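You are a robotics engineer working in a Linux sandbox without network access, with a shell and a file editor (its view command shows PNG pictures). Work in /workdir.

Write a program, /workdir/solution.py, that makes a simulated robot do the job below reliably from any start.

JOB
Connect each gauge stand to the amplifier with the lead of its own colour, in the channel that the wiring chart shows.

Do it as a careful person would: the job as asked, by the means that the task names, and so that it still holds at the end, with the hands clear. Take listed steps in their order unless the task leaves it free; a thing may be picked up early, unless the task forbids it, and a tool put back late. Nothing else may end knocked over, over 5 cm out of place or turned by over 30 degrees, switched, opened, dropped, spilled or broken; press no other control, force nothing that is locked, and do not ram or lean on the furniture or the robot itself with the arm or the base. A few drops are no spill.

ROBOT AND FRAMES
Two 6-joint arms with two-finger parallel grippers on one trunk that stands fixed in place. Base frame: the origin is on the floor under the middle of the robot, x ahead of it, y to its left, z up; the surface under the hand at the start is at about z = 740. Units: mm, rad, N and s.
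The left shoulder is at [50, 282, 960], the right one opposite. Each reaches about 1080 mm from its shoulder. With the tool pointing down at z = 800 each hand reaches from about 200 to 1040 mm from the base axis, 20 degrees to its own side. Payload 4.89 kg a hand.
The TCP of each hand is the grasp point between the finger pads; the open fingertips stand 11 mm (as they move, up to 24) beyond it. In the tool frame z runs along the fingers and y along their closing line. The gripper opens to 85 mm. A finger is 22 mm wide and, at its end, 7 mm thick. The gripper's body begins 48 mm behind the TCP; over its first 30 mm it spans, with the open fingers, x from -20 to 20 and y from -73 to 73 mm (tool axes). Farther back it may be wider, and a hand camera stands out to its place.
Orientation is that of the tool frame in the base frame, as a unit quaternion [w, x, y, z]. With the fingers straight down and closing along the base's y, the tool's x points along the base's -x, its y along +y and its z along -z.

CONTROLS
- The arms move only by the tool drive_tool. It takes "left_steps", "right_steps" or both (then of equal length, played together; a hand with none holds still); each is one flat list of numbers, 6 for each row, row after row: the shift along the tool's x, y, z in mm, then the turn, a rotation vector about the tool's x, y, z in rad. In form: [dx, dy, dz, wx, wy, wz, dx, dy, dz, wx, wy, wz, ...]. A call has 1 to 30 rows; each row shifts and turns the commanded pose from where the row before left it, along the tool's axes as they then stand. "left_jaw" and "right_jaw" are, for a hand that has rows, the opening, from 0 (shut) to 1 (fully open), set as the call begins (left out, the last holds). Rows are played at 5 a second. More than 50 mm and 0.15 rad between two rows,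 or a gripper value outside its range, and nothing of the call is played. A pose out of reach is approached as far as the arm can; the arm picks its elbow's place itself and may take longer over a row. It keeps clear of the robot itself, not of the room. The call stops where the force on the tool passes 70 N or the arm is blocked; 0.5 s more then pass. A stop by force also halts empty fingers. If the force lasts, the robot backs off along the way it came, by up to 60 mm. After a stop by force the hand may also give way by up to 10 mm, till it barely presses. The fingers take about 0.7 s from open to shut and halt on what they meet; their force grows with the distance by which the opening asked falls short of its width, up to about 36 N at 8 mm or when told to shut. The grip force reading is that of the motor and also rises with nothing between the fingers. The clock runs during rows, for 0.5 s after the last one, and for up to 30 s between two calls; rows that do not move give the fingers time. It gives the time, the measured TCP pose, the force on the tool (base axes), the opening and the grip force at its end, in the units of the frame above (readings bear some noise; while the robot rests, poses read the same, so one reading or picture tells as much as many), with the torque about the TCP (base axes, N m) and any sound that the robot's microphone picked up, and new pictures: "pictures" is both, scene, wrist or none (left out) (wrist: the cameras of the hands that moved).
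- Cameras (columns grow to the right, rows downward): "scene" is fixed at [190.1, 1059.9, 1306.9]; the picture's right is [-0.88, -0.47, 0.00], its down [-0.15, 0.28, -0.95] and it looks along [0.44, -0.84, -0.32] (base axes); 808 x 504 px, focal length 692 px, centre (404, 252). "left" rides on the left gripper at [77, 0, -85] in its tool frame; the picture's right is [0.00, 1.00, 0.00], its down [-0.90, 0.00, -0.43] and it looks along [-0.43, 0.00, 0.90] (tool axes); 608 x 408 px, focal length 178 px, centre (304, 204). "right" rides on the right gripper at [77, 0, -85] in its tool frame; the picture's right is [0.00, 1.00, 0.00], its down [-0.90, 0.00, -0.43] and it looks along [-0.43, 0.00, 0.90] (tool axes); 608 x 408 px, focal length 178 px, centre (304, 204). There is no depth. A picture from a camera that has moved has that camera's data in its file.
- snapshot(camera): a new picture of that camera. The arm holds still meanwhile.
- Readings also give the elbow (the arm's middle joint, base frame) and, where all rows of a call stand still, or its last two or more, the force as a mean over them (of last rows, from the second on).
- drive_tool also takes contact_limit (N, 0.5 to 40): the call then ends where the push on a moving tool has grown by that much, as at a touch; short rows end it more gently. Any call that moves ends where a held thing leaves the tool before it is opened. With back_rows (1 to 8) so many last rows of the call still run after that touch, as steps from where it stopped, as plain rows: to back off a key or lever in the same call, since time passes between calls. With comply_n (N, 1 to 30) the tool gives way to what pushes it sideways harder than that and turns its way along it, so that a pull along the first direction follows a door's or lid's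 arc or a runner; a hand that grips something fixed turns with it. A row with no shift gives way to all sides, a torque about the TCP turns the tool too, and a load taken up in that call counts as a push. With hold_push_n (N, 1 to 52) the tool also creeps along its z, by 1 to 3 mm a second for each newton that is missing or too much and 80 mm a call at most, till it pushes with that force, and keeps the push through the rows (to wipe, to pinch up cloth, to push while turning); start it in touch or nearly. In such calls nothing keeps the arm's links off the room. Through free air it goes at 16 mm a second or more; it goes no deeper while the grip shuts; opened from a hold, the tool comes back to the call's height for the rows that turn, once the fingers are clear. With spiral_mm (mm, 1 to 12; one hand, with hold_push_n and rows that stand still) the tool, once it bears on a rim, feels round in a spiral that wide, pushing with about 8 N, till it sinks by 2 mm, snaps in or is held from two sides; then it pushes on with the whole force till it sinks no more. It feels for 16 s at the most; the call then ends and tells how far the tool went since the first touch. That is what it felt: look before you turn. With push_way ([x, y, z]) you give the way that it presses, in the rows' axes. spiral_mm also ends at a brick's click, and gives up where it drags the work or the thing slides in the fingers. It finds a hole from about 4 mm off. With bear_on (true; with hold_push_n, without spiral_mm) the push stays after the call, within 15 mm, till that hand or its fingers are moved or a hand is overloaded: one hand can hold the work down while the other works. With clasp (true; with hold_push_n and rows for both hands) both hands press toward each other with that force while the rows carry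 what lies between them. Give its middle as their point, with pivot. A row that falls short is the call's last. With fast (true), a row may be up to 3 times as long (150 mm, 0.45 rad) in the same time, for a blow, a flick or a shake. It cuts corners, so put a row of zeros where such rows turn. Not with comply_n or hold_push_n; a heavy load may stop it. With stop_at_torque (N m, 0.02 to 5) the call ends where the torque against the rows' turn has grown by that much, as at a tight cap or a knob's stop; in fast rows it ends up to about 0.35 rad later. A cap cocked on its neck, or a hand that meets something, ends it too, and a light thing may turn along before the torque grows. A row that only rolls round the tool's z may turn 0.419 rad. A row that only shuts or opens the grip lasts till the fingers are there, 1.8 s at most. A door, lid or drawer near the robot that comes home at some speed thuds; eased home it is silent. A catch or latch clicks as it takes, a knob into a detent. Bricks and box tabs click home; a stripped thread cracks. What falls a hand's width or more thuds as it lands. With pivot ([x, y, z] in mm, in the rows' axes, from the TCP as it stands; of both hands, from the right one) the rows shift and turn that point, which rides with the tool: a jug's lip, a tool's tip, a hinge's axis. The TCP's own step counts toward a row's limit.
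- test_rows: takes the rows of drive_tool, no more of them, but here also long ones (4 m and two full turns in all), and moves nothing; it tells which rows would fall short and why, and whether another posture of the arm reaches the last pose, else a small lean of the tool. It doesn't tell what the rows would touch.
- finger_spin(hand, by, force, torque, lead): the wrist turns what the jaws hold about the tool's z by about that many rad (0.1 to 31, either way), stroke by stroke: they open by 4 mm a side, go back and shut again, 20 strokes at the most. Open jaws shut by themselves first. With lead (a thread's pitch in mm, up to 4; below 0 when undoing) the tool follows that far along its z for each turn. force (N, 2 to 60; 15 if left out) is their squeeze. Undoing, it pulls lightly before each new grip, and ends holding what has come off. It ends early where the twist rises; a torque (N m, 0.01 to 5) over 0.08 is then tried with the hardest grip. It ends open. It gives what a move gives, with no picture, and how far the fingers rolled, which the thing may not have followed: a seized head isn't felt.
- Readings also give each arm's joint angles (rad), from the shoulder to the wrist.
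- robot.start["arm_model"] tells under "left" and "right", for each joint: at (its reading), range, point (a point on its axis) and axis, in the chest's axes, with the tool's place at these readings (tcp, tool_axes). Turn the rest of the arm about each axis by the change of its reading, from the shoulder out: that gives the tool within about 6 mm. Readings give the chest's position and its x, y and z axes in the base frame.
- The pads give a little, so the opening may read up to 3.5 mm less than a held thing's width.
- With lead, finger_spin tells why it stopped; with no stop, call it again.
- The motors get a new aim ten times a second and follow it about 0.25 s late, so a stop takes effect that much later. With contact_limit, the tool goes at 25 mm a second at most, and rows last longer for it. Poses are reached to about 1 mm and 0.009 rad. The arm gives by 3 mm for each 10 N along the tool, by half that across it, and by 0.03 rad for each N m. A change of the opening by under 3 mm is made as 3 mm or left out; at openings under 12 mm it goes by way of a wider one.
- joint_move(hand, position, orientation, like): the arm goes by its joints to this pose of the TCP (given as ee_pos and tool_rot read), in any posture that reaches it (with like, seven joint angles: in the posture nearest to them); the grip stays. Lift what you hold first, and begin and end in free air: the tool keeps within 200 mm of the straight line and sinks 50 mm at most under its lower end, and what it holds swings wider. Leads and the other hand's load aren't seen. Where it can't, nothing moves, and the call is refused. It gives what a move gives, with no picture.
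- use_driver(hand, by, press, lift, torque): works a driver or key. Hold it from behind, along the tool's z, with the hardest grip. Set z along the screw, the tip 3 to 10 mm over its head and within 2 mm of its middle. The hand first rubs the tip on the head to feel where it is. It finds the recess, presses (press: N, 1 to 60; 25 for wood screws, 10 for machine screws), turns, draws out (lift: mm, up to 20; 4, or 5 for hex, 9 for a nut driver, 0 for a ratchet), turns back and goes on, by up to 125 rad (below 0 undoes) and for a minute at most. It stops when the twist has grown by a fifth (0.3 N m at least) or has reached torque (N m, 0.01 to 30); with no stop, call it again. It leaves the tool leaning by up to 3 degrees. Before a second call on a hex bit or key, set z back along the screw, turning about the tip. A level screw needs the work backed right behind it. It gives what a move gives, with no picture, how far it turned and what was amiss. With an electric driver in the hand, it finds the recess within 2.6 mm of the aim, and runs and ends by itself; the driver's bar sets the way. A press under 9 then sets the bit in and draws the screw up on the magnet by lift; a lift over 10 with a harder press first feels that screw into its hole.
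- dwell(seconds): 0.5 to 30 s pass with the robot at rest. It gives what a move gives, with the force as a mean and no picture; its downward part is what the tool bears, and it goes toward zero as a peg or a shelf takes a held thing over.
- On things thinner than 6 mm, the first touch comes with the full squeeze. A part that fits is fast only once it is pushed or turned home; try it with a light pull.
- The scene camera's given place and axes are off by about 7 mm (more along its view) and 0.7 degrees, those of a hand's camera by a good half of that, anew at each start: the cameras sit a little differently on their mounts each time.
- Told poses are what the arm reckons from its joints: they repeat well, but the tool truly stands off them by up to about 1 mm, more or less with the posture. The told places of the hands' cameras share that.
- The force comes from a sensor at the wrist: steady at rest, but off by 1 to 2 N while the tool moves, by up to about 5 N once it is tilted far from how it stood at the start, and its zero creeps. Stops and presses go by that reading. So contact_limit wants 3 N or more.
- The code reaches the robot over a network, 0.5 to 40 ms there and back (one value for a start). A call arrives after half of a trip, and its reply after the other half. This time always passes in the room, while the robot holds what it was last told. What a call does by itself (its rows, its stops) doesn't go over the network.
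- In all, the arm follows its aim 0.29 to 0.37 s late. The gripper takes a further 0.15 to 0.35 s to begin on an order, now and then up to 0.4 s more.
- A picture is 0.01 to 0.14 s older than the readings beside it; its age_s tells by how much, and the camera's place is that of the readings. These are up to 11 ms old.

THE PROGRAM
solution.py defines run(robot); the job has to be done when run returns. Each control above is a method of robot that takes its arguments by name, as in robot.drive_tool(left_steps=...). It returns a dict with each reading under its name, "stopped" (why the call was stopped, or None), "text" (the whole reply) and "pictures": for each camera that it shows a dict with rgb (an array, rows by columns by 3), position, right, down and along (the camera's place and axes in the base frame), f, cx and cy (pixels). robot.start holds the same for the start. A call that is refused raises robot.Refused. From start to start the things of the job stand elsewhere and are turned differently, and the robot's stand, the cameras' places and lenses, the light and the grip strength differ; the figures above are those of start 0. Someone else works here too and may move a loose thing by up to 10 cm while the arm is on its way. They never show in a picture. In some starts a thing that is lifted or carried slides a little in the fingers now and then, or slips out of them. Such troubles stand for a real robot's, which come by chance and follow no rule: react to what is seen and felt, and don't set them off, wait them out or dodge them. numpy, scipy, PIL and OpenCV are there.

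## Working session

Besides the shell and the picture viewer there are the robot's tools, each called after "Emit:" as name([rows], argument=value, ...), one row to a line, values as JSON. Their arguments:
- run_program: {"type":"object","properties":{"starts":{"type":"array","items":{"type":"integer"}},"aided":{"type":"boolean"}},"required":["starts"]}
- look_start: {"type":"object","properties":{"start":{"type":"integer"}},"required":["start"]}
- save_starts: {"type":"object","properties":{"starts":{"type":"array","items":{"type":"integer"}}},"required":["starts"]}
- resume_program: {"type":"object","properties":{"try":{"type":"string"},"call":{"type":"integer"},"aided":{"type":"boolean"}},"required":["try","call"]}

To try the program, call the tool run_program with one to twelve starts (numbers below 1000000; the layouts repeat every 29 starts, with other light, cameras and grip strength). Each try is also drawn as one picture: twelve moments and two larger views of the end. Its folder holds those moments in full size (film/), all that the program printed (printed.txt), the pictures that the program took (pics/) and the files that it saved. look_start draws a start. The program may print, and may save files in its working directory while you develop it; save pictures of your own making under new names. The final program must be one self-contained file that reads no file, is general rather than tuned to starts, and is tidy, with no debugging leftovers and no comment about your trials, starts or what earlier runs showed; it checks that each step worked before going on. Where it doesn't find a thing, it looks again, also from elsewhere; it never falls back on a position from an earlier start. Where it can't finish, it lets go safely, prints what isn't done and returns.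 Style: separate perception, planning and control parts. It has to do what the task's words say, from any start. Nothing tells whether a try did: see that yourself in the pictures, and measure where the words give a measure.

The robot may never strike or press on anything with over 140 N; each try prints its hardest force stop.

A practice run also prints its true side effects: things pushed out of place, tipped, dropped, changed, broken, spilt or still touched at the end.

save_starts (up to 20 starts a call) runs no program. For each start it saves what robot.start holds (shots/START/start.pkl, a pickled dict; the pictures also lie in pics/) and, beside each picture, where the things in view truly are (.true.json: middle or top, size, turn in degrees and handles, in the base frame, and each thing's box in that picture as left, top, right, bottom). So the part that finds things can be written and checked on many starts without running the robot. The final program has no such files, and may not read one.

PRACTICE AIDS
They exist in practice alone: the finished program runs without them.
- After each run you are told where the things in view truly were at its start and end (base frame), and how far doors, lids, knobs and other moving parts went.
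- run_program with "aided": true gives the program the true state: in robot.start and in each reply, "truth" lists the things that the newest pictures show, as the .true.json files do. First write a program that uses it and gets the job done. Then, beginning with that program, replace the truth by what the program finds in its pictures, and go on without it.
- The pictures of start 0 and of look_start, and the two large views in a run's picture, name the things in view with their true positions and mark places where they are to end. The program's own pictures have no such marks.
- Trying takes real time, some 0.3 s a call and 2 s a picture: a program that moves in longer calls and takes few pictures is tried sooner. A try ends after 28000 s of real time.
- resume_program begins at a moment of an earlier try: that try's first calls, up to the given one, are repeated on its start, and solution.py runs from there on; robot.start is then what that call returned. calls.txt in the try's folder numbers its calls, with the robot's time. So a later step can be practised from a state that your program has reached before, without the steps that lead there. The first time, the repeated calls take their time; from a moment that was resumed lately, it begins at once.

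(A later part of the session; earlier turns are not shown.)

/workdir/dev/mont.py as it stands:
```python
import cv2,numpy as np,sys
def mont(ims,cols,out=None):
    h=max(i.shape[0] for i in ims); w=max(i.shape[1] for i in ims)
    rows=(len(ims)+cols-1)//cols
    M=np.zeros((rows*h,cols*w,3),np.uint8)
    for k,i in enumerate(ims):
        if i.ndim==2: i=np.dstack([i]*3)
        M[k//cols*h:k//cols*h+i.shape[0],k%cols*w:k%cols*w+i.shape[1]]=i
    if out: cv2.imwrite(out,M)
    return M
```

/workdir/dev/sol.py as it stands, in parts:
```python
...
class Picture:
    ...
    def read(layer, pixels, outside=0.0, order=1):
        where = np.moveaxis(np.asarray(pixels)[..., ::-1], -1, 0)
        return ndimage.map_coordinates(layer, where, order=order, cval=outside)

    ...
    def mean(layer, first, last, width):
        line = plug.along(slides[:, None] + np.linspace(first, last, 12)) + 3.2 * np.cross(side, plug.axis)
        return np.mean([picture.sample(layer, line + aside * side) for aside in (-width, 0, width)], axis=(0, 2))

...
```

```bash
cd /workdir/dev; cat parts/p2_boxes.py parts/p3_chart.py; cat debug.py preset.py ed.py
```

```text
# ----------------------------------------------------------------------------
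# Perception: stands, amplifier and sockets
# ----------------------------------------------------------------------------

def box_pattern(picture, name):
    """What a box looks like: groups of (layer, points in its own frame, weight)."""
    if name == AMPLIFIER:
        dark = np.clip((0.95 - picture.bright) / 0.3, 0, 1) * picture.clear
        white = np.clip((picture.pale - 0.7) / 0.25, 0, 1) * picture.clear
        rows = (50, 62, 74, 86, 96)
        meters = [y + d for y in CHANNEL_OFFSETS for d in (-7, 0, 7)]
        strips = [y + d for y in (-50, 0, 50) for d in (-6, 0, 6)] + [-98, -93, 93, 98]
        return [(dark, lattice(rows, meters, [72]), 0.4),
                (white, lattice(rows, strips, [72]), 0.3),
                (white, lattice([7, 35], range(-95, 96, 10), [72]), 0.3)]
    paint = picture.colour[name] * picture.clear
    label = (1 - picture.colour[name]) * np.clip(picture.pale / 0.35, 0, 1) * picture.clear
    across = range(-32, 33, 8)
    around = np.vstack([lattice([-6], across, [0]), lattice(range(10, 101, 15), [-47, 47], [70])])
    frame = np.vstack([lattice([0], across, [6]), lattice([0], [-34, 34], [10, 15, 20, 25])])
    return [(paint, lattice([0], across, [29, 36, 55, 63]), 0.25),
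            (paint, np.vstack([lattice([8, 18], across, [70]),
                               lattice(range(30, 101, 10), [-32, -26, 26, 32], [70])]), 0.25),
            (paint, frame, 0.2),
            (label, lattice([0], range(-27, 28, 6), [12, 17, 22]), 0.3),
            (paint, around, -0.3)]


def pattern_scores(picture, pattern, places):
    """How well a pattern fits at each of the places (rows of x, y, yaw)."""
    cos, sin = np.cos(places[:, 2:]), np.sin(places[:, 2:])
    total = 0.0
    for layer, points, weight in pattern:
        ahead, left, height = points.T
        world = np.stack(np.broadcast_arrays(places[:, :1] + cos * ahead - sin * left,
                                             places[:, 1:2] + sin * ahead + cos * left,
                                             BENCH + height), axis=-1)
        total = total + weight * picture.sample(layer, world).mean(axis=1)
    return total


def box_seeds(picture, name):
    """Rough places of the front face, from blobs of paint or from the dark meters."""
    if name == AMPLIFIER:
        spots = lattice(np.arange(680, 1030, 9), np.arange(-330, 331, 7), rad(1) * np.arange(-24, 25, 12))
        thinned = [(layer, points[::4], weight) for layer, points, weight in box_pattern(picture, name)]
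        scores = pattern_scores(picture, thinned, spots)
        seeds = []
        for spot in spots[np.argsort(-scores)[:60], :2]:
            if all(np.linalg.norm(spot - other) > 20 for other in seeds):
                seeds.append(spot)
        return seeds[:4]
    solid = cv2.morphologyEx((picture.colour[name] * picture.clear > 0.5).astype(np.uint8),
                             cv2.MORPH_OPEN, np.ones((5, 5), np.uint8))
    _, _, stats, centres = cv2.connectedComponentsWithStats(solid)
    seeds = []
    for index in 1 + np.argsort(-stats[1:, cv2.CC_STAT_AREA])[:5]:
        spot = picture.on_level(centres[index], BENCH + 55)
        if picture.ray(centres[index])[2] < 0 and 600 < spot[0] < 1150 and abs(spot[1]) < 750:
            seeds.append(spot[:2] - [20, 0])
    return seeds[:2]


def find_box(picture, name):
    """The best fit of a stand or the amplifier in one picture: (box, score)."""
    pattern = box_pattern(picture, name)
    reach = 12 if name == AMPLIFIER else 48
    shifts = np.arange(-reach, reach + 1, 6)
    best = (None, 0.0)
    for x, y in box_seeds(picture, name):
        places = lattice(x + shifts, y + shifts, rad(1) * np.arange(-40, 41, 10))
        start = places[np.argmax(pattern_scores(picture, pattern, places))]
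        place, score = polish(lambda p: pattern_scores(picture, pattern, p[None])[0], start, (3, 3, 0.08))
        if score > best[1]:
            best = (Box(name, *place), score)
    return best


def find_boxes(pictures, names, least=0.7):
    """The named boxes that the pictures show, each from its best picture."""
    found = {}
    for name in names:
        fits = [(*find_box(picture, name), picture) for picture in pictures]
        ranked = [(score - np.linalg.norm(box.socket() - picture.eye) / 3000, index)
                  for index, (box, score, picture) in enumerate(fits) if score > least]
        if ranked:
            found[name] = fits[max(ranked)[1]][0]
    return found


def find_socket(picture, box, index, window, between_fingers=False):
    """The pixel of a socket's black disc within window mm of its place, or None."""
    sight = picture.eye - box.socket(index)
    distance = np.linalg.norm(sight)
    if distance > 430 or -sight @ heading(box.yaw) < 0.42 * distance:
        return None
    step = 0.4
    marks = np.arange(-window - 10, window + 10 + step, step)
    up, left = np.meshgrid(marks, marks, indexing="ij")
    pixels, _ = picture.project(box.place(
        np.stack([0 * up, box.offsets[index] + left, SOCKET_HEIGHT + up], axis=-1)))
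    patch = picture.read(picture.bright, pixels)
    core = cv2.GaussianBlur(patch, (0, 0), 1.7 / step)
    ring = [np.roll(core, (round(7.5 / step * math.sin(a)), round(7.5 / step * math.cos(a))), (0, 1))
            for a in np.arange(8) * math.pi / 4]
    contrast = 1 - core / (np.sort(ring, axis=0)[1] + 0.02)
    contrast[np.hypot(up, left) > window] = 0
    if not between_fingers:
        contrast[cv2.erode(picture.read(picture.clear, pixels), np.ones((31, 31))) < 0.99] = 0
    peak = np.unravel_index(np.argmax(contrast), contrast.shape)
    if contrast[peak] < 0.3:
        return None
    spot = np.array([up[peak], left[peak]])
    level = core[peak] / (1 - contrast[peak])
    darkness = np.clip(0.5 * (level + core[peak]) + 0.1 * level - patch, 0, None)
    for _ in range(4):
        weight = darkness * np.clip(5.5 - np.hypot(up - spot[0], left - spot[1]), 0, 1)
        spot = np.array([(weight * up).sum(), (weight * left).sum()]) / weight.sum()
    return picture.project(box.place([0, box.offsets[index] + spot[1], SOCKET_HEIGHT + spot[0]]))[0]


def socket_offset(picture, box, index):
    """How far left of and above its supposed place a socket shows between the fingers, or None."""
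    pixel = find_socket(picture, box, index, 5, between_fingers=True)
    if pixel is None:
        return None
    eye, ray = box.local(picture.eye), picture.ray(pixel) @ level_axes(box.yaw)
    return (eye - ray * eye[0] / ray[0])[1:] - [box.offsets[index], SOCKET_HEIGHT]


def sight_sockets(pictures, boxes, filled, window):
    """Every empty socket that the pictures show: (picture, box name, index, pixel)."""
    sightings = []
    for picture, box in itertools.product(pictures, boxes.values()):
        for index in range(len(box.offsets)):
            pixel = None if (box.name, index) in filled else find_socket(picture, box, index, window)
            if pixel is not None:
                sightings.append((picture, box.name, index, pixel))
    return sightings


def calibrate(pictures, boxes, mounts, filled):
    """Adjust camera mounts and boxes together till all socket sightings agree.

    Changes boxes and mounts in place; gives the sightings that fit.
    """
    hands, names = list(mounts), list(boxes)
    rough = np.array([(box.x, box.y, box.yaw) for box in boxes.values()])
    doubt = [np.repeat([5, 0.01], 3) * (0.05 if mount.any() else 1) for mount in mounts.values()]
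    spread = np.r_[np.ravel(doubt), np.tile([15, 15, 0.1], len(names)), np.full(3 * len(pictures), 0.35)]
    centre = np.r_[np.ravel(list(mounts.values())), rough.ravel(), np.zeros(3 * len(pictures))]

    def unpack(x):
        placed = x[12:12 + rough.size].reshape(-1, 3)
        return (dict(zip(hands, x[:12].reshape(2, 6))),
                {name: Box(name, *place) for name, place in zip(names, placed)},
                x[12 + rough.size:].reshape(-1, 3))

    def misses(x, sightings):
        mount, box, play = unpack(x)
        out = []
        for picture, slack in zip(pictures, play):
            own = [s for s in sightings if s[0] is picture]
            if own:
                points = np.array([box[name].socket(index) for _, name, index, _ in own]) + slack
                out.append(picture.project(points, mount[picture.hand])[0] - [s[3] for s in own])
        return np.vstack(out)

    def residuals(x, sightings, noise):
        miss = misses(x, sightings) / noise
        size = np.linalg.norm(miss, axis=1, keepdims=True) + 1e-9
        return np.r_[(miss * np.sqrt(4 * np.log1p(size ** 2 / 4)) / size).ravel(), (x - centre) / spread]

    x, good = centre.copy(), []
    for window, noise in ((16, 2.0), (8, 0.5), (3, 0.15)):
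        sightings = sight_sockets(pictures, boxes, filled, window)
        if not sightings:
            break
        x = optimize.least_squares(residuals, x, x_scale=spread, args=(sightings, noise), max_nfev=25).x
        mount, box, _ = unpack(x)
        boxes.update(box)
        for hand in hands:
            mounts[hand][:] = mount[hand]
        good = [s for s, miss in zip(sightings, misses(x, sightings)) if np.linalg.norm(miss) < 0.7]
    return good


def stand_yaw(pictures, stand):
    """A stand's turn about its socket, from the edges of its label and its top."""
    across, depths = np.arange(-27, 28, 3.0), np.arange(12, 100, 4.0)
    # Each edge: points on it and the way across it toward the paint.
    label = [(lattice([0], across, [24.7]), (0, 0, 1)), (lattice([0], across, [9.7]), (0, 0, -1))]
    yaws = stand.yaw + rad(0.25) * np.arange(-60, 61)
    scores = np.zeros(len(yaws))
    for picture in pictures:
        eye = stand.local(picture.eye)
        distance = np.linalg.norm(eye - [0, 0, SOCKET_HEIGHT])
        if distance > 420 or -eye[0] < 0.4 * distance:
            continue
        edges = list(label)
        for side in (1, -1):
            if side * eye[1] < 0:
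                edges.append((lattice(depths, [side * 38], [68]), (0, -side, 0)))
        paint = picture.colour[stand.name]
        for points, way in edges:
            step = np.array(way) * 1.1 * distance / picture.f
            tones = []
            for yaw in yaws:
                turned = replace(stand, yaw=yaw)
                inner, outer = (picture.project(turned.place(points + s * step))[0] for s in (1, -1))
                seen = picture.read(picture.clear, outer) * picture.read(picture.clear, inner)
                change = picture.read(picture.pale, outer) - picture.read(picture.pale, inner)
                tones.append((seen * np.clip(change, 0, None) * picture.read(paint, inner)).sum())
            scores += np.array(tones) / distance
    return yaws[np.argmax(ndimage.gaussian_filter1d(scores, 3))] if scores.any() else stand.yaw


# ----------------------------------------------------------------------------
# Perception: the wiring chart
# ----------------------------------------------------------------------------

# The chart's layout, with the rows 100 apart and each colour bar starting at 0.
ARROW_TIP, DIGIT_MIDDLE = 420, 660
DIGIT_STROKES = {
    1: [[(-14, -19), (-6, -22), (4, -30), (4, 30)]],
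    2: [[(-13, -16), (-10, -26), (0, -30), (10, -26), (13, -15), (8, -2), (-6, 15), (-13, 29), (16, 29)]],
    3: [[(-13, -18), (-9, -27), (0, -30), (10, -26), (12, -15), (8, -4), (-2, -1)],
        [(-2, -1), (9, 3), (13, 15), (10, 26), (0, 30), (-10, 26), (-13, 17)]],
    4: [[(8, 30), (8, -30), (3, -30), (-16, 13), (18, 13)]],
}


def upright_view(picture):
    """Pixel maps of a level, upright view along the hand's heading."""
    ahead = picture.frame()[1][2]
    up, left = np.mgrid[0.8:-0.55:-1 / 400, 1.1:-1.1:-1 / 400]
    rays = np.stack([np.ones_like(up), left, up], axis=-1) @ level_axes(math.atan2(ahead[1], ahead[0])).T
    return picture.project(picture.eye + 500 * rays)[0]


def chart_bars(paint):
    """Blobs shaped like a bar with an arrow: (start, tip, height) in the upright view."""
    count, labels, stats, _ = cv2.connectedComponentsWithStats((paint > 0.3).astype(np.uint8))
    bars = []
    for index in range(1, count):
        x, y, width, height, area = stats[index]
        if area < 250 or width < 2 * height:
            continue
        blob = labels[y:y + height, x:x + width] == index
        top, bottom = blob.argmax(axis=0), height - blob[::-1].argmax(axis=0)
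        tall = np.flatnonzero(bottom - top > 0.75 * np.percentile(bottom - top, 80))
        size = np.median((bottom - top)[tall])
        tall = tall[tall < tall[0] + 4 * size]
        if not 4.2 < width / size < 8.5:
            continue
        middle = y + (top + bottom - 1) / 2
        line = np.polyfit(tall, middle[tall], 1)
        bars.append((np.array([x + tall[0], np.polyval(line, tall[0])]),
                     np.array([x + width - 1, middle[-4:].mean()]), size))
    return bars


def chart_rows(picture, view):
    """The colours from top to bottom, and the map from chart to upright view."""
    choices = [chart_bars(picture.read(picture.colour[name], view)) for name in HUES]
    layout = np.array([(x, 100 * row) for row in range(4) for x in (0, ARROW_TIP)], np.float32)
    best = (np.inf, None, None)
    for bars in itertools.product(*choices):
        order = np.argsort([bar[0][1] for bar in bars])
        marks = np.array([end for index in order for end in bars[index][:2]], np.float32)
        mapping = cv2.getAffineTransform(layout[[0, 1, 6]], marks[[0, 1, 6]])
        miss = np.abs(cv2.transform(layout[None], mapping)[0] - marks).max() / bars[0][2]
        if miss < min(best[0], 1.5):
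            best = (miss, [list(HUES)[index] for index in order], cv2.findHomography(layout, marks)[0])
    return best[1:]


def digit_scores(ink):
    """How well each of the digits 1 to 4 fits somewhere in a patch."""
    scores = []
    for strokes in DIGIT_STROKES.values():
        fits = []
        for stretch, slant in itertools.product((0.85, 1.0, 1.2), (-0.15, 0.0, 0.15)):
            shape = np.zeros((88, 72), np.uint8)
            lines = [(np.array(stroke) @ [[stretch, 0], [slant, 1]] + (36, 44)).round().astype(np.int32)
                     for stroke in strokes]
            cv2.polylines(shape, lines, False, 255, 11, cv2.LINE_AA)
            shape = cv2.GaussianBlur(shape.astype(np.float32), (0, 0), 3.5)
            fits.append(cv2.matchTemplate(ink, shape, cv2.TM_CCOEFF_NORMED).max())
        scores.append(max(fits))
    return scores


def read_chart(picture):
    """For each colour, how well each channel number fits; None if no chart shows."""
    view = upright_view(picture)
    colours, mapping = chart_rows(picture, view)
    if colours is None:
        return None
    grey = picture.read(picture.rgb.mean(axis=2), view)
    scores = {}
    for row, colour in enumerate(colours):
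        down, right = np.mgrid[-66:66, -90:90].astype(np.float32)
        cell = np.stack([right + DIGIT_MIDDLE, down + 100 * row], axis=-1)
        ink = -picture.read(grey, cv2.perspectiveTransform(cell, mapping))
        scores[colour] = np.array(digit_scores(ink))
    return scores


def wiring_from(readings):
    """Colour to channel index, if the readings leave no doubt; else None."""
    if not readings:
        return None
    scores = {colour: np.mean([reading[colour] for reading in readings], axis=0) for colour in HUES}
    wiring = {colour: int(np.argmax(fit)) for colour, fit in scores.items()}
    sure = all(fit.max() > 0.65 and fit.max() - np.sort(fit)[-2] > 0.04 for fit in scores.values())
    return wiring if sure and len(set(wiring.values())) == len(HUES) else None




# ---- development logging ----
import pickle, sys, time, traceback
_F=open('notes.txt','w'); _LOG=[]; _T0=time.time(); _J=[]; _TRUTH={}
def _n(*a): print(*a,file=_F,flush=True)
def _r(v,k=1): return np.round(np.asarray(v,float),k).tolist()
def _pl(p): return '%s(%.0f,%.0f,%.0f|%.2f)'%(p.colour[0],*p.centre[:2],np.degrees(p.yaw),p.score)
def _mv(m): return 'None' if m is None else '%s->%s %s t%.0f s%.0f a%.0f o%d c%.0f%s'%(_pl(m.plug),m.socket[0][0]+str(m.socket[1]+1),m.hand[0].upper(),np.degrees(m.grip.tilt),np.degrees(m.grip.skew),m.grip.along,m.grip.opening,m.cost,(' lean%.0f'%np.degrees(m.lean) if m.lean else '') if m.spot is None else ' RELAY'+_pl(m.spot))
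def _who():
    f=sys._getframe(2); out=[]
    while f:
        if isinstance(f.f_locals.get('self'),Job) and f.f_code.co_name not in ('step','work','make','<lambda>','_st','_depth'): out.append(f.f_code.co_name)
        f=f.f_back
    return '/'.join(out[::-1])
_play=Arms.play; _calls=[0]
def _p(self,paths,opening=None,**o):
    self.readings.pop('heard',None); s=_play(self,paths,opening,**o); _calls[0]+=1; R=self.readings
    _n('   #%d t%.1f rt%.0f %s'%(_calls[0],R['time'],time.time()-_T0,_who()),*['%s%s F%s w%.1f e%.1f/%.3f'%(h[0].upper(),_r(R[h+'_ee_pos']),_r(self.force(h)),R[h+'_grip_width'],*self.pose(h).gap(self.aims[h])) for h in paths],R.get('heard') or '',(s or '')[:150])
    return s
Arms.play=_p
def _look(self,hand):
    rep=self.robot.snapshot(camera=hand); data=rep['pictures'][hand]; _calls[0]+=1
    sc=_J[0].scene
    _LOG.append(dict(call=_calls[0],who=_who(),hand=hand,tool=(self.pose(hand).position,self.pose(hand).axes),opening=self.opening(hand),mount=self.mounts[hand].copy(),
        data=dict(data,rgb=cv2.imencode('.png',np.asarray(data['rgb']))[1]),truth=rep.get('truth'),boxes={n:(b.x,b.y,b.yaw) for n,b in sc.boxes.items()},done=set(sc.filled),wanted=dict(sc.wanted)))
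    _n('   #%d pic%d %s %s'%(_calls[0],len(_LOG)-1,hand,_who()))
    return Picture(data,hand,self.pose(hand),self.opening(hand),self.mounts[hand])
Arms.look=_look
def _wrap(owner,name,show):
    f=getattr(owner,name) if owner else globals()[name]
    def g(*a,**k):
        t=time.process_time(); r=f(*a,**k); _n(name,'[%.1fs]'%(time.process_time()-t),show(r,*a)); return r
    setattr(owner,name,g) if owner else globals().__setitem__(name,g)
_wrap(Planner,'next_move',lambda r,s,k:'lim%d '%k+_mv(r)+'   of '+' '.join(map(_pl,s.scene.loose)))
_wrap(Planner,'way_out',lambda r,*a:round(r))
_wrap(Planner,'replan',lambda r,*a:_mv(r))
def _sh(r,p,h,lying=None):
    if r is None: return None
    b=r.in_base(p.tool); g=h.in_base(p.tool); return _r([*((b.centre-g.centre)@level_axes(g.yaw)),np.degrees(math.asin(b.axis[2]))])
_wrap(None,'see_held',_sh)
_wrap(Planner,'next_clearing',lambda r,*a:r and ('sweep ' if isinstance(r,Sweep) else 'hoist ')+r.hand[0].upper()+' '+_pl(r.plug))
_wrap(Job,'look_over_bench',lambda r,j,v:(r,{k[0][0]+str(k[1]+1):j.scene.bench.standing_out(j.scene.entering(k,HOME_DEPTH)) for k in j.scene.filled}))
_wrap(Planner,'press',lambda r,*a:r and (r.hand,round(np.degrees(r.tilt)),r.brace and (_r(r.brace.position,0),_r(np.degrees(r.brace.angles),0))))
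_dp=Job.depth
def _depth(self,*a): r=_dp(self,*a); _n('      d%.1f'%r); return r
Job.depth=_depth
_wrap(None,'socket_offset',lambda r,*a:r if r is None else _r(r))
_wrap(None,'wiring_from',lambda r,x:(r,len(x)))
_wrap(None,'calibrate',lambda r,p,b,m,f:({n[0]:sum(s[1]==n for s in r) for n in b},[_r(v[:3]) for v in m.values()]))
_wrap(Job,'survey',lambda r,j:{n[0]:_r([b.x,b.y,np.degrees(b.yaw)]) for n,b in j.scene.boxes.items()})
_ti=Trouble.__init__
def _tr(self,*a): _ti(self,*a); _n('TROUBLE',*a)
Trouble.__init__=_tr
_ji=Job.__init__
def _j(self,robot): _ji(self,robot); _J.append(self)
Job.__init__=_j
_run=run
def run(robot):
    try: _run(robot)
    except Exception: _n(traceback.format_exc()); raise
    finally: pickle.dump(_LOG,open('log.pkl','wb'))
_step=Job.step
def _st(self):
    try: return _step(self)
    except Trouble: raise
    except Exception: _n('TROUBLE BUG',traceback.format_exc()); print('BUG'); raise
Job.step=_st
# preset.py RUN PIC : debug build that starts with the state logged at that picture
import sys
from v import *
L=load(sys.argv[1]); k=int(sys.argv[2]); e=L[k]; m={x['hand']:x['mount'].tolist() for x in L[:k+2]}
src=open('sol.py').read()+open('debug.py').read()+f'''
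_j2=Job.__init__
def _j3(self,robot):
    _j2(self,robot); sc=self.scene
    if robot.start['time']<50: return
    sc.boxes={{n:Box(n,*v) for n,v in { {n:tuple(map(float,v)) for n,v in e['boxes'].items()} }.items()}}
    sc.wanted={ {(a,int(b)):c for (a,b),c in e['wanted'].items()} }; sc.filled={ {(a,int(b)) for a,b in e['done']} or 'set()' }; sc.home=set(sc.filled); self.surveyed=True
    for h,v in {m}.items(): self.arms.mounts[h][:]=v
Job.__init__=_j3
'''
open('../solution.py','w').write(src)
class F:
    def __init__(s,n): import glob; s.p=glob.glob('/workdir/dev/parts/p%d*'%n)[0] if isinstance(n,int) else '/workdir/dev/'+n; s.s=open(s.p).read()
    def __enter__(s): return s
    def __exit__(s,t,*a):
        if t is None: open(s.p,'w').write(s.s)
    def sub(s,a,b):
        assert a in s.s,a
        s.s=s.s.replace(a,b)
    def cut(s,a,b,new):
        i=s.s.index(a); j=s.s.index(b,i) if b else len(s.s); s.s=s.s[:i]+new+s.s[j:]
```

```bash
cd /workdir/runs; ls | tail -15; grep -n "pic4[0-9]" 022_start197/notes.txt | head -20; awk '/#26[0-9] /,/#330 /' 022_start197/notes.txt | cut -c1-260 | head -150
```

```text
019_start149
020_start149
021_start149
022_start175
022_start178
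022_start180
022_start190
022_start192
022_start195
022_start196
022_start197
022_start198
022_start199
022_start201
022_start202
330:   #212 pic40 left approach/look_closely
336:   #217 pic41 left pick
340:   #219 pic42 left line_up
410:   #263 pic43 left look_over_bench/look_from
411:   #264 pic44 right look_over_bench/look_from
417:   #267 pic45 left approach/look_closely
425:   #274 pic46 left pick
432:   #279 pic47 left line_up
539:   #337 pic48 left survey/look_from
540:   #338 pic49 right survey/look_from
   #260 t512.1 rt904 press_home/park/go R[497.8, -447.2, 1002.7] F[0.5, -0.6, -0.1] w85.2 e4.5/0.007  
   #261 t513.2 rt905 press_home/park/go R[500.6, -450.5, 999.9] F[0.8, -0.7, 0.2] w85.2 e0.8/0.005  
   #262 t516.4 rt907 look_over_bench/look_from/go L[756.7, 294.7, 985.1] F[-0.6, 1.0, -1.7] w85.2 e0.4/0.004 R[756.2, -103.8, 984.8] F[0.9, -1.1, -0.6] w85.2 e1.5/0.003  
   #263 pic43 left look_over_bench/look_from
   #264 pic44 right look_over_bench/look_from
look_over_bench [0.9s] (True, {'a1': np.float64(1.5), 'b1': np.float64(1.5), 'a4': np.float64(1.5), 'a3': np.float64(1.0), 'g1': np.float64(1.5)})
next_clearing [0.0s] None
next_move [0.0s] lim3 y(802,500,46|1.02)->y1 L t13 s0 a7 o29 c20   of r(709,-376,100|0.94) r(750,-373,100|0.88) y(802,500,46|1.02)
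   #265 t520.4 rt912 approach/park/go R[500.5, -450.3, 1000.2] F[0.7, -0.3, -0.6] w85.2 e0.6/0.004  
   #266 t523.5 rt915 approach/go L[803.7, 501.5, 822.5] F[-0.3, 0.4, -0.8] w29.2 e1.1/0.002  
   #267 pic45 left approach/look_closely
replan [0.0s] y(800,499,47|1.08)->y1 L t13 s0 a7 o29 c20
   #268 t524.8 rt916 pick/go L[802.2, 500.7, 822.1] F[0.1, 0.8, -1.4] w29.2 e0.6/0.003  
   #269 t527.1 rt918 pick L[802.7, 500.7, 787.0] F[-0.1, 0.6, -0.9] w29.2 e1.7/0.003  
   #270 t528.2 rt919 pick L[802.7, 500.7, 787.2] F[0.2, 0.7, -0.7] w29.2 e1.8/0.003  
   #271 t529.3 rt920 pick L[801.9, 501.4, 785.2] F[0.3, 0.7, -0.8] w29.2 e0.8/0.006  
   #272 t531.6 rt921 pick L[802.0, 501.3, 766.9] F[-0.1, 0.6, -0.8] w29.2 e0.8/0.006  
   #273 t532.9 rt923 pick L[802.0, 501.3, 766.9] F[0.0, 0.7, -0.8] w14.0 e0.8/0.006  
   #274 pic46 left pick
see_held [0.0s] [0.7, 0.3, 0.1, 0.4]
way_out [0.0s] 0
   #275 t564.6 rt1014 line_up/carry_to/carry L[755.9, -56.8, 799.2] F[-0.1, -0.3, -0.6] w14.0 e1.7/0.005  
   #276 t565.5 rt1015 line_up/carry_to/carry L[755.9, -56.7, 799.2] F[-0.2, -0.1, -0.6] w14.0 e1.7/0.005  
   #277 t566.6 rt1016 line_up/carry_to/carry L[755.9, -56.7, 799.2] F[-0.4, -0.1, -0.7] w14.0 e1.7/0.005  
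   #278 t567.6 rt1019 line_up/carry_to/carry L[756.7, -57.1, 800.1] F[-0.6, 0.1, -0.8] w14.0 e0.8/0.009  
   #279 pic47 left line_up
see_held [0.0s] [0.1, 0.8, 1.9, 3.7]
socket_offset [0.0s] [0.1, 0.3]
   #280 t569.3 rt1023 insert/find_mouth L[773.8, -64.4, 802.7] F[-0.5, 0.2, -1.6] w14.0 e0.8/0.006  
   #281 t570.4 rt1025 insert/find_mouth L[774.7, -63.6, 802.4] F[-0.8, 0.0, -1.3] w14.0 e0.4/0.006  
   #282 t573.4 rt1032 insert/find_mouth L[782.4, -64.9, 801.6] F[-0.3, 0.2, 0.4] w14.0 e1.1/0.006  stopped in row 13 (left hand): the force on the tool changed by as much as was asked; the commanded pose now lies on the row's line, as far along as t
      d1.0
   #283 t590.7 rt1076 insert/find_mouth L[784.2, -70.8, 804.2] F[-8.0, 8.6, 3.7] w14.0 e6.6/0.025  
      d3.4
   #284 t605.2 rt1115 insert/find_mouth L[790.7, -69.3, 810.8] F[-1.0, 0.2, 0.5] w14.0 e0.0/0.000  stopped in row 5 (left hand): it sank and bears again, or is held from two sides; the commanded pose is now the measured one
      d9.5
      d9.5
   #285 t606.5 rt1118 insert/push L[791.7, -69.4, 811.5] F[-9.4, 2.7, 3.1] w14.0 e2.6/0.011  
      d10.3
   #286 t607.5 rt1119 insert/push L[791.7, -69.4, 811.6] F[-8.4, 2.1, 1.5] w14.0 e3.2/0.011  
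      d10.3
   #287 t608.8 rt1122 insert/push L[795.8, -69.3, 815.7] F[-10.7, 4.0, 6.9] w14.0 e4.5/0.009  
      d14.4
   #288 t609.9 rt1125 insert/push L[797.2, -70.0, 816.6] F[-8.4, 2.6, 5.8] w14.0 e3.2/0.009  
      d15.9
   #289 t611.0 rt1127 insert/push L[797.4, -70.1, 816.6] F[-8.3, 2.8, 2.9] w14.0 e2.7/0.011  
      d16.1
   #290 t612.1 rt1130 insert/push L[797.7, -70.1, 816.8] F[-10.0, 2.1, 3.3] w14.0 e3.1/0.012  
      d16.3
   #291 t613.2 rt1132 insert/push L[798.0, -69.9, 817.1] F[-9.6, 1.7, 1.5] w14.0 e3.4/0.014  
      d16.5
   #292 t614.5 rt1135 insert/push L[799.9, -70.4, 818.7] F[-13.6, 2.8, 4.6] w14.0 e5.0/0.020  
      d18.4
   #293 t615.5 rt1138 insert/push L[801.3, -70.7, 819.2] F[-12.6, 2.2, 2.8] w14.0 e4.1/0.020  
      d19.8
   #294 t616.6 rt1140 insert/push L[801.7, -70.5, 819.9] F[-10.3, 0.8, 2.3] w14.0 e4.2/0.016  
      d20.3
   #295 t617.9 rt1144 insert/push L[805.0, -71.3, 821.4] F[-12.1, 2.7, 3.8] w14.0 e4.4/0.020  
      d23.6
   #296 t619.0 rt1147 insert/push L[806.4, -71.5, 822.1] F[-9.8, 1.1, 3.6] w14.0 e3.6/0.014  
      d25.1
   #297 t620.1 rt1150 insert/push L[806.1, -71.5, 822.0] F[-2.5, -0.2, 0.0] w14.0 e1.4/0.006  
      d25.0
   #298 t621.4 rt1153 release L[807.0, -70.9, 822.0] F[-0.3, 0.4, 0.1] w25.6 e0.9/0.007  
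   #299 t623.1 rt1154 release L[807.2, -67.0, 876.9] F[0.2, 0.1, -0.7] w25.6 e0.4/0.007  
press [0.0s] ('left', 20, None)
   #300 t624.2 rt1155 press_home/park/go R[500.4, -450.5, 1000.2] F[0.8, -0.6, -0.2] w85.2 e0.7/0.004  
   #301 t625.5 rt1156 press_home/go L[750.1, -56.2, 854.9] F[0.9, 0.2, 0.9] w25.6 e0.4/0.001  
   #302 t628.7 rt1158 press_home L[750.4, -56.3, 799.4] F[0.5, -0.3, 0.8] w25.6 e0.7/0.003  
   #303 t629.8 rt1159 press_home L[749.6, -55.5, 799.8] F[0.4, 0.1, 0.8] w25.6 e0.3/0.003  
   #304 t631.1 rt1160 press_home L[749.6, -55.5, 799.8] F[0.8, -0.1, 0.8] w9.2 e0.3/0.003  
      d6.5
   #305 t632.4 rt1161 press_home/push L[752.8, -56.7, 799.8] F[-0.9, 0.2, -0.3] w9.2 e0.9/0.003  
      d9.9
   #306 t633.5 rt1162 press_home/push L[754.9, -56.6, 800.0] F[-0.1, -0.3, -0.3] w9.2 e0.3/0.003  
      d11.9
   #307 t634.8 rt1162 press_home/push L[757.8, -57.0, 800.1] F[-1.0, 0.3, 0.0] w9.2 e0.6/0.003  
      d14.9
   #308 t635.9 rt1163 press_home/push L[759.8, -57.6, 800.2] F[-0.7, -0.1, -0.4] w9.2 e0.5/0.003  
      d16.9
   #309 t636.9 rt1164 press_home/push L[762.3, -57.8, 799.9] F[-1.0, -0.2, 0.2] w9.2 e0.4/0.003  
      d19.4
   #310 t638.0 rt1165 press_home/push L[764.5, -58.5, 799.7] F[-0.5, 0.0, -0.2] w9.2 e0.4/0.003  
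      d21.7
   #311 t639.3 rt1166 press_home/push L[767.3, -59.1, 799.5] F[-0.5, -0.3, -0.1] w9.2 e0.8/0.003  
      d24.6
   #312 t640.4 rt1167 press_home/push L[769.5, -59.3, 799.7] F[-0.4, 0.0, 0.0] w9.2 e0.5/0.003  
      d26.8
   #313 t641.5 rt1168 press_home/push L[771.1, -59.5, 799.8] F[-0.6, 0.0, -0.3] w9.2 e0.6/0.003  
      d28.4
   #314 t642.6 rt1169 press_home/push L[772.4, -59.8, 799.8] F[-0.9, 0.2, -0.3] w9.2 e0.4/0.003  
      d29.7
   #315 t643.7 rt1169 press_home/push L[773.8, -59.8, 799.6] F[-0.4, 0.3, -0.2] w9.2 e0.4/0.003  
      d31.1
   #316 t644.8 rt1170 press_home/push L[775.4, -60.0, 799.8] F[-0.4, 0.0, -0.3] w9.2 e0.6/0.003  
      d32.7
   #317 t645.8 rt1171 press_home/push L[776.8, -60.2, 799.4] F[-0.5, 0.2, -0.2] w9.2 e0.5/0.003  
      d34.1
   #318 t646.9 rt1172 press_home/push L[778.4, -61.1, 799.1] F[-0.2, 0.3, -0.1] w9.2 e0.7/0.003  
      d35.9
   #319 t648.0 rt1172 press_home/push L[780.0, -61.4, 799.1] F[-0.5, 0.1, -0.3] w9.2 e0.8/0.003  
      d37.5
   #320 t649.1 rt1173 press_home/push L[781.3, -61.5, 799.2] F[-0.5, 0.1, -0.3] w9.2 e0.6/0.003  
      d38.8
   #321 t650.2 rt1174 press_home/push L[782.8, -61.6, 799.0] F[-0.7, -0.1, -0.5] w9.2 e0.5/0.003  
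      d40.3
   #322 t651.3 rt1175 press_home/push L[782.8, -61.6, 799.0] F[-0.6, 0.0, -0.1] w9.2 e0.7/0.003  
   #323 t652.6 rt1176 press_home L[782.8, -61.6, 799.0] F[-0.5, 0.3, -0.5] w0.0 e0.7/0.003  
      d40.3
      d40.3
   #324 t653.6 rt1177 press_home/push L[784.1, -61.9, 799.2] F[-0.7, -0.1, 0.1] w0.0 e0.6/0.003  
      d41.6
   #325 t654.7 rt1178 press_home/push L[785.6, -62.0, 798.9] F[-0.6, -0.1, -0.1] w0.0 e0.5/0.003  
      d43.1
   #326 t655.8 rt1179 press_home/push L[787.0, -62.1, 799.0] F[-0.4, 0.2, 0.0] w0.0 e0.5/0.003  
      d44.5
   #327 t656.9 rt1180 press_home/push L[788.3, -62.2, 799.1] F[-0.9, 0.4, -0.3] w0.0 e0.4/0.003  
      d45.8
   #328 t658.0 rt1181 press_home/push L[789.9, -62.5, 799.0] F[-0.4, 0.4, -0.1] w0.0 e0.4/0.003  
      d47.4
   #329 t659.1 rt1182 press_home/push L[791.2, -62.5, 799.1] F[-0.4, 0.2, -0.4] w0.0 e0.4/0.003  
      d48.7
   #330 t660.2 rt1183 press_home/push L[792.9, -62.9, 799.1] F[-0.4, -0.4, -0.2] w0.0 e0.6/0.003  
```

```bash
cd /workdir/dev; cat t26.py; cat v.py; cat s.py; cat t7.py
```

```text
import glob,re,numpy as np
for f in sorted(glob.glob('/workdir/runs/01[78]_*/notes.txt')+glob.glob('/workdir/runs/022_*/notes.txt')):
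    L=open(f).read().split('\n')
    st=[i for i,l in enumerate(L) if l.startswith('replan')]
    for a,b in zip(st,st[1:]+[len(L)]):
        B=L[a:b]; fm=[l for l in B if 'find_mouth' in l]; pu=[l for l in B if 'insert/push' in l]
        if not fm: continue
        P=lambda l:np.array(eval(re.search(r' [LR](\[.*?\])',l).group(1)))
        k=next((i for i,l in enumerate(fm) if 'stopped' in l),None)
        if k is None: continue
        sh=[l.split('] ',1)[1] for l in B if l.startswith('see_held')]
        ds=[l.strip() for l in B if l.startswith('      d')][:3]
        pic=[re.search(r'pic(\d+)',l).group(1) for l in B if 'pic' in l and 'line_up' in l]
        print(f[14:26],pic,re.sub(r'\(.*?\)','',B[0][14:]),*sh,'dz',[round(float(P(l)[2]-P(fm[k-1])[2]),1) for l in fm[k:]+pu[-1:]],*ds)
import pickle,sys,glob
from sol import *
from mont import mont
def load(run):
    d=glob.glob('/workdir/runs/'+run)[0]; return pickle.load(open(d+'/log.pkl','rb'))
def pic(e):
    return Picture(dict(e['data'],rgb=cv2.imdecode(e['data']['rgb'],-1)),e['hand'],Pose(*e['tool']),e['opening'],e['mount'])
def scene(e): return Scene({n:Box(n,*v) for n,v in e['boxes'].items()},dict(e['wanted']),set(e['done']))
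def bgr(p,g=190): return np.clip(p.rgb[...,::-1]*g,0,255).astype(np.uint8)
def crop(p,c,w,h,k,marks=()):
    M=np.array([[-k,0,k*(c[0]+w/2)],[0,-k,k*(c[1]+h/2)]],float)
    im=cv2.warpAffine(bgr(p,230),M,(int(w*k),int(h*k)),flags=cv2.INTER_CUBIC)
    for m in marks:
        q=M@np.r_[m,1]; cv2.circle(im,(round(q[0]),round(q[1])),2,(255,0,255),-1)
    return im
def label(im,t): im=np.ascontiguousarray(im); cv2.putText(im,str(t),(3,14),0,.5,(255,255,255),1); return im
if __name__=='__main__':
    L=load(sys.argv[1]); ims=[label(bgr(pic(L[int(k)]))[::-1,::-1],'%s %s'%(k,L[int(k)]['who'])) for k in sys.argv[2:]]
    mont(ims,2,'/workdir/dev/m0.png')
# s.py RUNGLOB : one line per attempt
import sys,re,glob
inf=float('inf')
for d in sorted(glob.glob('/workdir/runs/'+sys.argv[1])):
    print('==',d[14:]); cur=''; call=0; pic=''; F=[]; first=''; dep=None; last=''
    def flush():
        global cur,F
        endpush()
        if cur: print(cur)
        cur=''
    def endpush():
        global cur,F
        if F: cur+=' F%.0f/d%s'%(max(F),dep)
        F=[]
    for l in open(d+'/notes.txt'):
        l=l.rstrip(); m=re.match(r'\s+#(\d+) (\S+) (\S+) (\S*)',l)
        if m:
            call=int(m[1])
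            if m[2].startswith('pic'): pic=m[2][3:]
            elif m[4].endswith('/push'): F.append(-float(re.search(r'F\[([^,]*)',l)[1]))
            else:
                endpush()
                if m[4].endswith('find_mouth') and 'stopped' in l: cur+=' !%s'%('')
            if 'snap' in l: cur+=' SNAP'
            if 'thud' in l: cur+=' THUD#%d'%call
            continue
        if re.match(r'\s+d-?[\d.]+$',l): dep=l.strip()[1:]; continue
        l=re.sub(r' \[[\d.]+s\]','',l); w=l.split(' ',1)
        if w[0]=='next_move':
            if 'None' in l[:22] and 'lim3' in l: continue
            flush(); cur='#%d p%s '%(call,pic)+re.sub(r'\|[\d.]+|lim3 | t20| s0| a0| o\d+| c\d+','',w[1].split('   of')[0]); first=re.sub(r'\|[\d.]+| c\d+','',w[1].split('   of')[0].split('>')[-1])
        elif w[0]=='next_clearing':
            if w[1]!='None': flush(); cur='#%d p%s %s'%(call,pic,re.sub(r'\|[\d.]+','',w[1]))
        elif w[0]=='replan':
            t=re.sub(r'\|[\d.]+| c\d+','',w[1].split('>')[-1])
            if t.split('RELAY')[0]!=first.split('RELAY')[0]: cur+=' => '+t; first=t
        elif w[0]=='see_held':
            v=eval(w[1])
            if v is None or abs(v[0])>2.5 or abs(v[3])>3: cur+=' held%s'%(v and '(%.0f,%.0f°)'%(v[0],v[3]))
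        elif w[0]=='socket_offset':
            v=eval(w[1])
            if v is None or max(map(abs,v))>1: cur+=' off%s'%v
        elif w[0]=='look_over_bench':
            ok,st=eval(re.sub(r'np.float64','',w[1])); bad={k:(None if v is None else round(v) if v<inf else v) for k,v in st.items() if v is None or abs(v)>2.5}
            endpush(); s=('' if ok else ' ?')+(' st'+str(bad).replace("'",'').replace(' ','') if bad and '-t' in sys.argv else ''); cur+=s
        elif w[0]=='press': endpush(); cur+=' press'+('B' if '[' in l else '')
        elif w[0]=='way_out': cur+=' back'+w[1] if w[1]!='0' else ''
        elif w[0]=='variant': cur+=' V'+w[1]
        elif w[0]=='TROUBLE': endpush(); cur+=' [#%d %s]'%(call,w[1][:60].replace('the ',''))
        elif w[0]=='survey':
            flush()
            if '-s' in sys.argv: print('survey',l[7:].replace("'",'').replace(', ',','))
        elif w[0] not in('calibrate','wiring_from'): cur+=' {%s}'%l[:100]
    flush()
from v import *
import time,truth
def _pl(p): return '%s(%.0f,%.0f,%.0f|%.2f)'%(p.colour[0],*p.centre[:2],np.degrees(p.yaw),p.score)
def _mv(m): return 'None' if m is None else '%s->%s %s t%.0f s%.0f a%.0f o%d c%.0f%s'%(_pl(m.plug),m.socket[0][0]+str(m.socket[1]+1),m.hand[0].upper(),np.degrees(m.grip.tilt),np.degrees(m.grip.skew),m.grip.along,m.grip.opening,m.cost,(' lean%.0f'%np.degrees(m.lean) if m.lean else '') if m.spot is None else ' RELAY'+_pl(m.spot))
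st=truth.start(0); reach={h:Reach(st['arm_model'][h],st['chest position'],st['chest axes']) for h in SIDES}
def setup(L,ks):
    sc=scene(L[ks[0]]); sc.bench=BenchView(sc.boxes,sc.seated())
    for k in ks: sc.bench.add(pic(L[k]))
    sc.loose=[p for c in HUES for p in sc.bench.plugs(c,len(sc.free_sockets(c)),.55)]
    sc.bench.mark_cords(sc.loose); return sc,Planner(sc,reach)
if __name__=='__main__':
  for run in ('010_start0','010_start16'):
    L=load(run)
    for k,e in enumerate(L[:60]):
        if e['who']=='line_up':
            p=pic(e); g=Grip(p.tool.angles[1]); pl=lying_plug('red',0,0,0); h=pl.in_tool(g.pose(pl)).in_base(p.tool)
            print(run,k,max([(np.round(boot_slide(p,replace(h,colour=c),12)[::-1],2).tolist(),c) for c in HUES]))
        if e['who'].startswith('choose') and e['hand']=='left' and run=='010_start16':
            t=time.time(); sc,pl=setup(L,[k,k+1]); t1=time.time(); m=pl.next_move(3); print(run,k,_mv(m),'%.1f %.1f'%(t1-t,time.time()-t1))
    for i in range(4):
        for h in SIDES:
            sc=scene(L[20]); pl=Planner(sc,reach); o='left' if h=='right' else 'right'; t=time.time()
            r=pl.brace((AMPLIFIER,i),o,h,Grip(rad(20)).pose(sc.entering((AMPLIFIER,i),14))); print(i,h,r and (sc.boxes[AMPLIFIER].local(r.position).round(),np.degrees(r.angles).round()),'%.1f'%(time.time()-t))
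```

```bash
cd /workdir/dev; python3 t26.py | cut -c1-200
cat > t27.py <<'E'
import glob,re,numpy as np
rows=[]
for f in sorted(glob.glob('/workdir/runs/01[78]_*/notes.txt')+glob.glob('/workdir/runs/022_*/notes.txt')):
    L=open(f).read().split('\n')
    st=[i for i,l in enumerate(L) if l.startswith('replan')]
    for a,b in zip(st,st[1:]+[len(L)]):
        B=L[a:b]; fm=[l for l in B if 'find_mouth' in l]; pu=[l for l in B if 'insert/push' in l]
        if not fm or not pu: continue
        P=lambda l:np.array(eval(re.search(r' [LR](\[.*?\])',l).group(1)))
        Fo=lambda l:np.array(eval(re.search(r' F(\[.*?\])',l).group(1)))
        miss=any('stopped' in l for l in fm)
        k=next((i for i,l in enumerate(fm) if 'stopped' in l),len(fm)-1)
        sh=[l.split('] ',1)[1] for l in B if l.startswith('see_held')]
        try: s=eval(sh[-1]); s0=eval(sh[0]) or [0,0,0,0]
        except: continue
        so=[eval(l.split('] ',1)[1]) for l in B if l.startswith('socket_offset')][-1]
        dz=P(pu[-1])[2]-P(fm[k-1])[2]
        rows.append([miss,dz,s[0],s[2],s[3],s0[3],so[1],Fo(fm[k])[2]-Fo(fm[k-1])[2]])
R=np.array(rows,float); print(len(R))
ok=np.abs(R[:,1])<8; R=R[ok]
print('mean',R.mean(0).round(2)); print('std',R.std(0).round(2))
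print(np.corrcoef(R.T)[1].round(2))
A=np.c_[np.ones(len(R)),R[:,2:7]]; c=np.linalg.lstsq(A,R[:,1],rcond=None)[0]; print(c.round(2),(R[:,1]-A@c).std())
print(np.percentile(R[:,1],[1,5,25,50,75,95,99]).round(1))
for lo,hi in((-9,-3),(-3,-1.5),(-1.5,0),(0,1.5),(1.5,3),(3,9)):
    m=(R[:,4]-R[:,5]>lo)&(R[:,4]-R[:,5]<=hi); print(lo,hi,m.sum(),R[m,0].sum(),R[m,1].mean().round(2),R[m,3].mean().round(2))
E
python3 t27.py
```

```text
017_start124 ['27'] g->a3 R t20 s0 a0 o29 c0 [0.3, -0.1, 0.1, -0.2] [0.0, -0.2, 0.3, 0.7] dz [-0.3, 1.1, 1.0] d2.3 d20.9 d20.9
017_start130 ['66'] r->r1 L t28 s0 a0 o29 c6 lean-14 [-1.3, -0.0, 0.0, 0.1] [0.1, -0.1, 0.3, -2.2] dz [0.1, 0.7, 0.6] d2.0 d19.1 d19.1
017_start131 ['59'] y->y1 L t28 s0 a0 o29 c6 [-0.3, -0.4, 0.1, 0.2] [0.1, 0.5, 0.8, 1.1] dz [0.4, 1.7, 1.0] d1.0 d19.2 d19.2
018_start142 ['27'] g->a3 R t20 s0 a0 o29 c0 [0.5, -0.3, 0.1, -0.3] [0.1, -0.1, 0.6, 0.8] dz [0.1, 1.4, 1.6] d2.1 d18.5 d18.5
018_start145 ['48'] y->y1 L t28 s0 a-6 o29 c13 [-0.2, 0.1, 0.1, 0.2] [-0.0, 0.0, 0.0, 0.9] dz [-0.7, 0.9, 0.8] d2.2 d19.3 d19.3
018_start147 ['22'] g->g1 R t20 s0 a0 o29 c0 [-0.1, -0.5, 0.2, -0.6] [0.3, -0.2, 2.2, 2.5] dz [0.1, 0.6, 0.3] d3.0 d21.3 d21.3
018_start147 ['56'] r->a2 R t20 s0 a0 o29 c0 [-0.1, -0.5, 0.1, -0.3] [0.3, -0.4, 3.8, 7.3] dz [-1.2, -0.7] d7.5 d7.5 d10.3
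018_start152 ['48'] y->y1 R t28 s0 a0 o29 c6 [-1.2, -0.5, 0.1, 0.2] [0.1, 0.2, 0.6, 0.5] dz [-0.9, 2.0, 2.3] d0.6 d18.4 d18.4
018_start162 ['63'] y->y1 R t28 s0 a0 o29 c6 [-0.4, -0.3, 0.1, 0.4] [0.1, 0.2, 0.7, 0.8] dz [-0.3, 1.7, 1.8] d0.4 d18.6 d18.6
022_start175 ['63'] r->r1 L t28 s0 a0 o29 c6 [-0.4, 0.1, 0.1, 0.4] [-0.1, -0.1, -0.2, 0.1] dz [-0.1, 0.0, 0.2] d3.2 d20.4 d20.4
022_start180 ['36'] g->a3 R t20 s0 a0 o29 c0 [0.2, 0.1, 0.2, -0.5] [0.2, -0.2, 0.9, 1.1] dz [-0.1, 1.5, 1.8] d2.6 d19.3 d19.3
022_start195 ['45'] y->a1 L t20 s0 a0 o29 c0 [1.3, -0.1, 0.1, 0.3] [0.2, -0.0, 0.8, 0.4] dz [0.1, 2.1, 2.6] d2.9 d21.3 d21.3
022_start195 ['68'] r->r1 L t28 s0 a0 o29 c6 [-0.0, 0.0, 0.0, 0.0] [-0.0, -0.1, 0.1, 0.0] dz [-0.5, 0.5, 0.5] d2.3 d19.5 d19.5
022_start196 ['60'] r->r1 L t28 s0 a0 o29 c6 [-0.7, -0.1, -0.0, -0.0] [-0.0, 0.2, 0.1, 0.5] dz [-0.8, 0.3, 0.2] d3.1 d20.8 d20.8
022_start197 ['47'] y->y1 L t13 s0 a7 o29 c20 [0.7, 0.3, 0.1, 0.4] [0.1, 0.8, 1.9, 3.7] dz [-0.8, 1.8, 8.4, 19.6] d1.0 d3.4 d9.5
022_start198 ['22'] g->g1 R t28 s-25 a0 o40 c44 [0.0, 0.1, 0.1, 0.3] [0.2, -0.4, 0.9, 0.6] dz [0.2, 0.1, 0.5] d1.9 d18.9 d18.9
022_start202 ['58'] r->r1 R t28 s0 a7 o22 c28 [-1.9, 1.2, 0.2, -0.8] [0.2, -0.5, 0.9, 0.5] dz [0.2, 2.2, 2.5] d1.4 d19.7 d19.7
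288
mean [ 0.06  0.3   0.03  0.25  0.43 -0.01  0.06  0.3 ]
std [0.23 0.68 0.15 0.77 1.42 0.62 0.36 0.9 ]
[ 0.28  1.   -0.05 -0.08 -0.1  -0.02  0.03  0.11]
[ 0.31 -0.43  0.05 -0.06 -0.03  0.08] 0.6711028683137122
[-1.  -0.7 -0.1  0.3  0.7  1.3  2.3]
-9 -3 0 0.0 nan nan
-3 -1.5 5 1.0 -0.2 0.2
-1.5 0 113 2.0 0.24 0.03
0 1.5 126 10.0 0.41 0.24
1.5 3 27 1.0 0.23 0.6
3 9 15 2.0 -0.07 1.71/workdir/dev/t27.py:26: RuntimeWarning: Mean of empty slice.
  m=(R[:,4]-R[:,5]>lo)&(R[:,4]-R[:,5]<=hi); print(lo,hi,m.sum(),R[m,0].sum(),R[m,1].mean().round(2),R[m,3].mean().round(2))
numpy/_core/_methods.py:144: RuntimeWarning: invalid value encountered in scalar divide
  ret = ret.dtype.type(ret / rcount)
```

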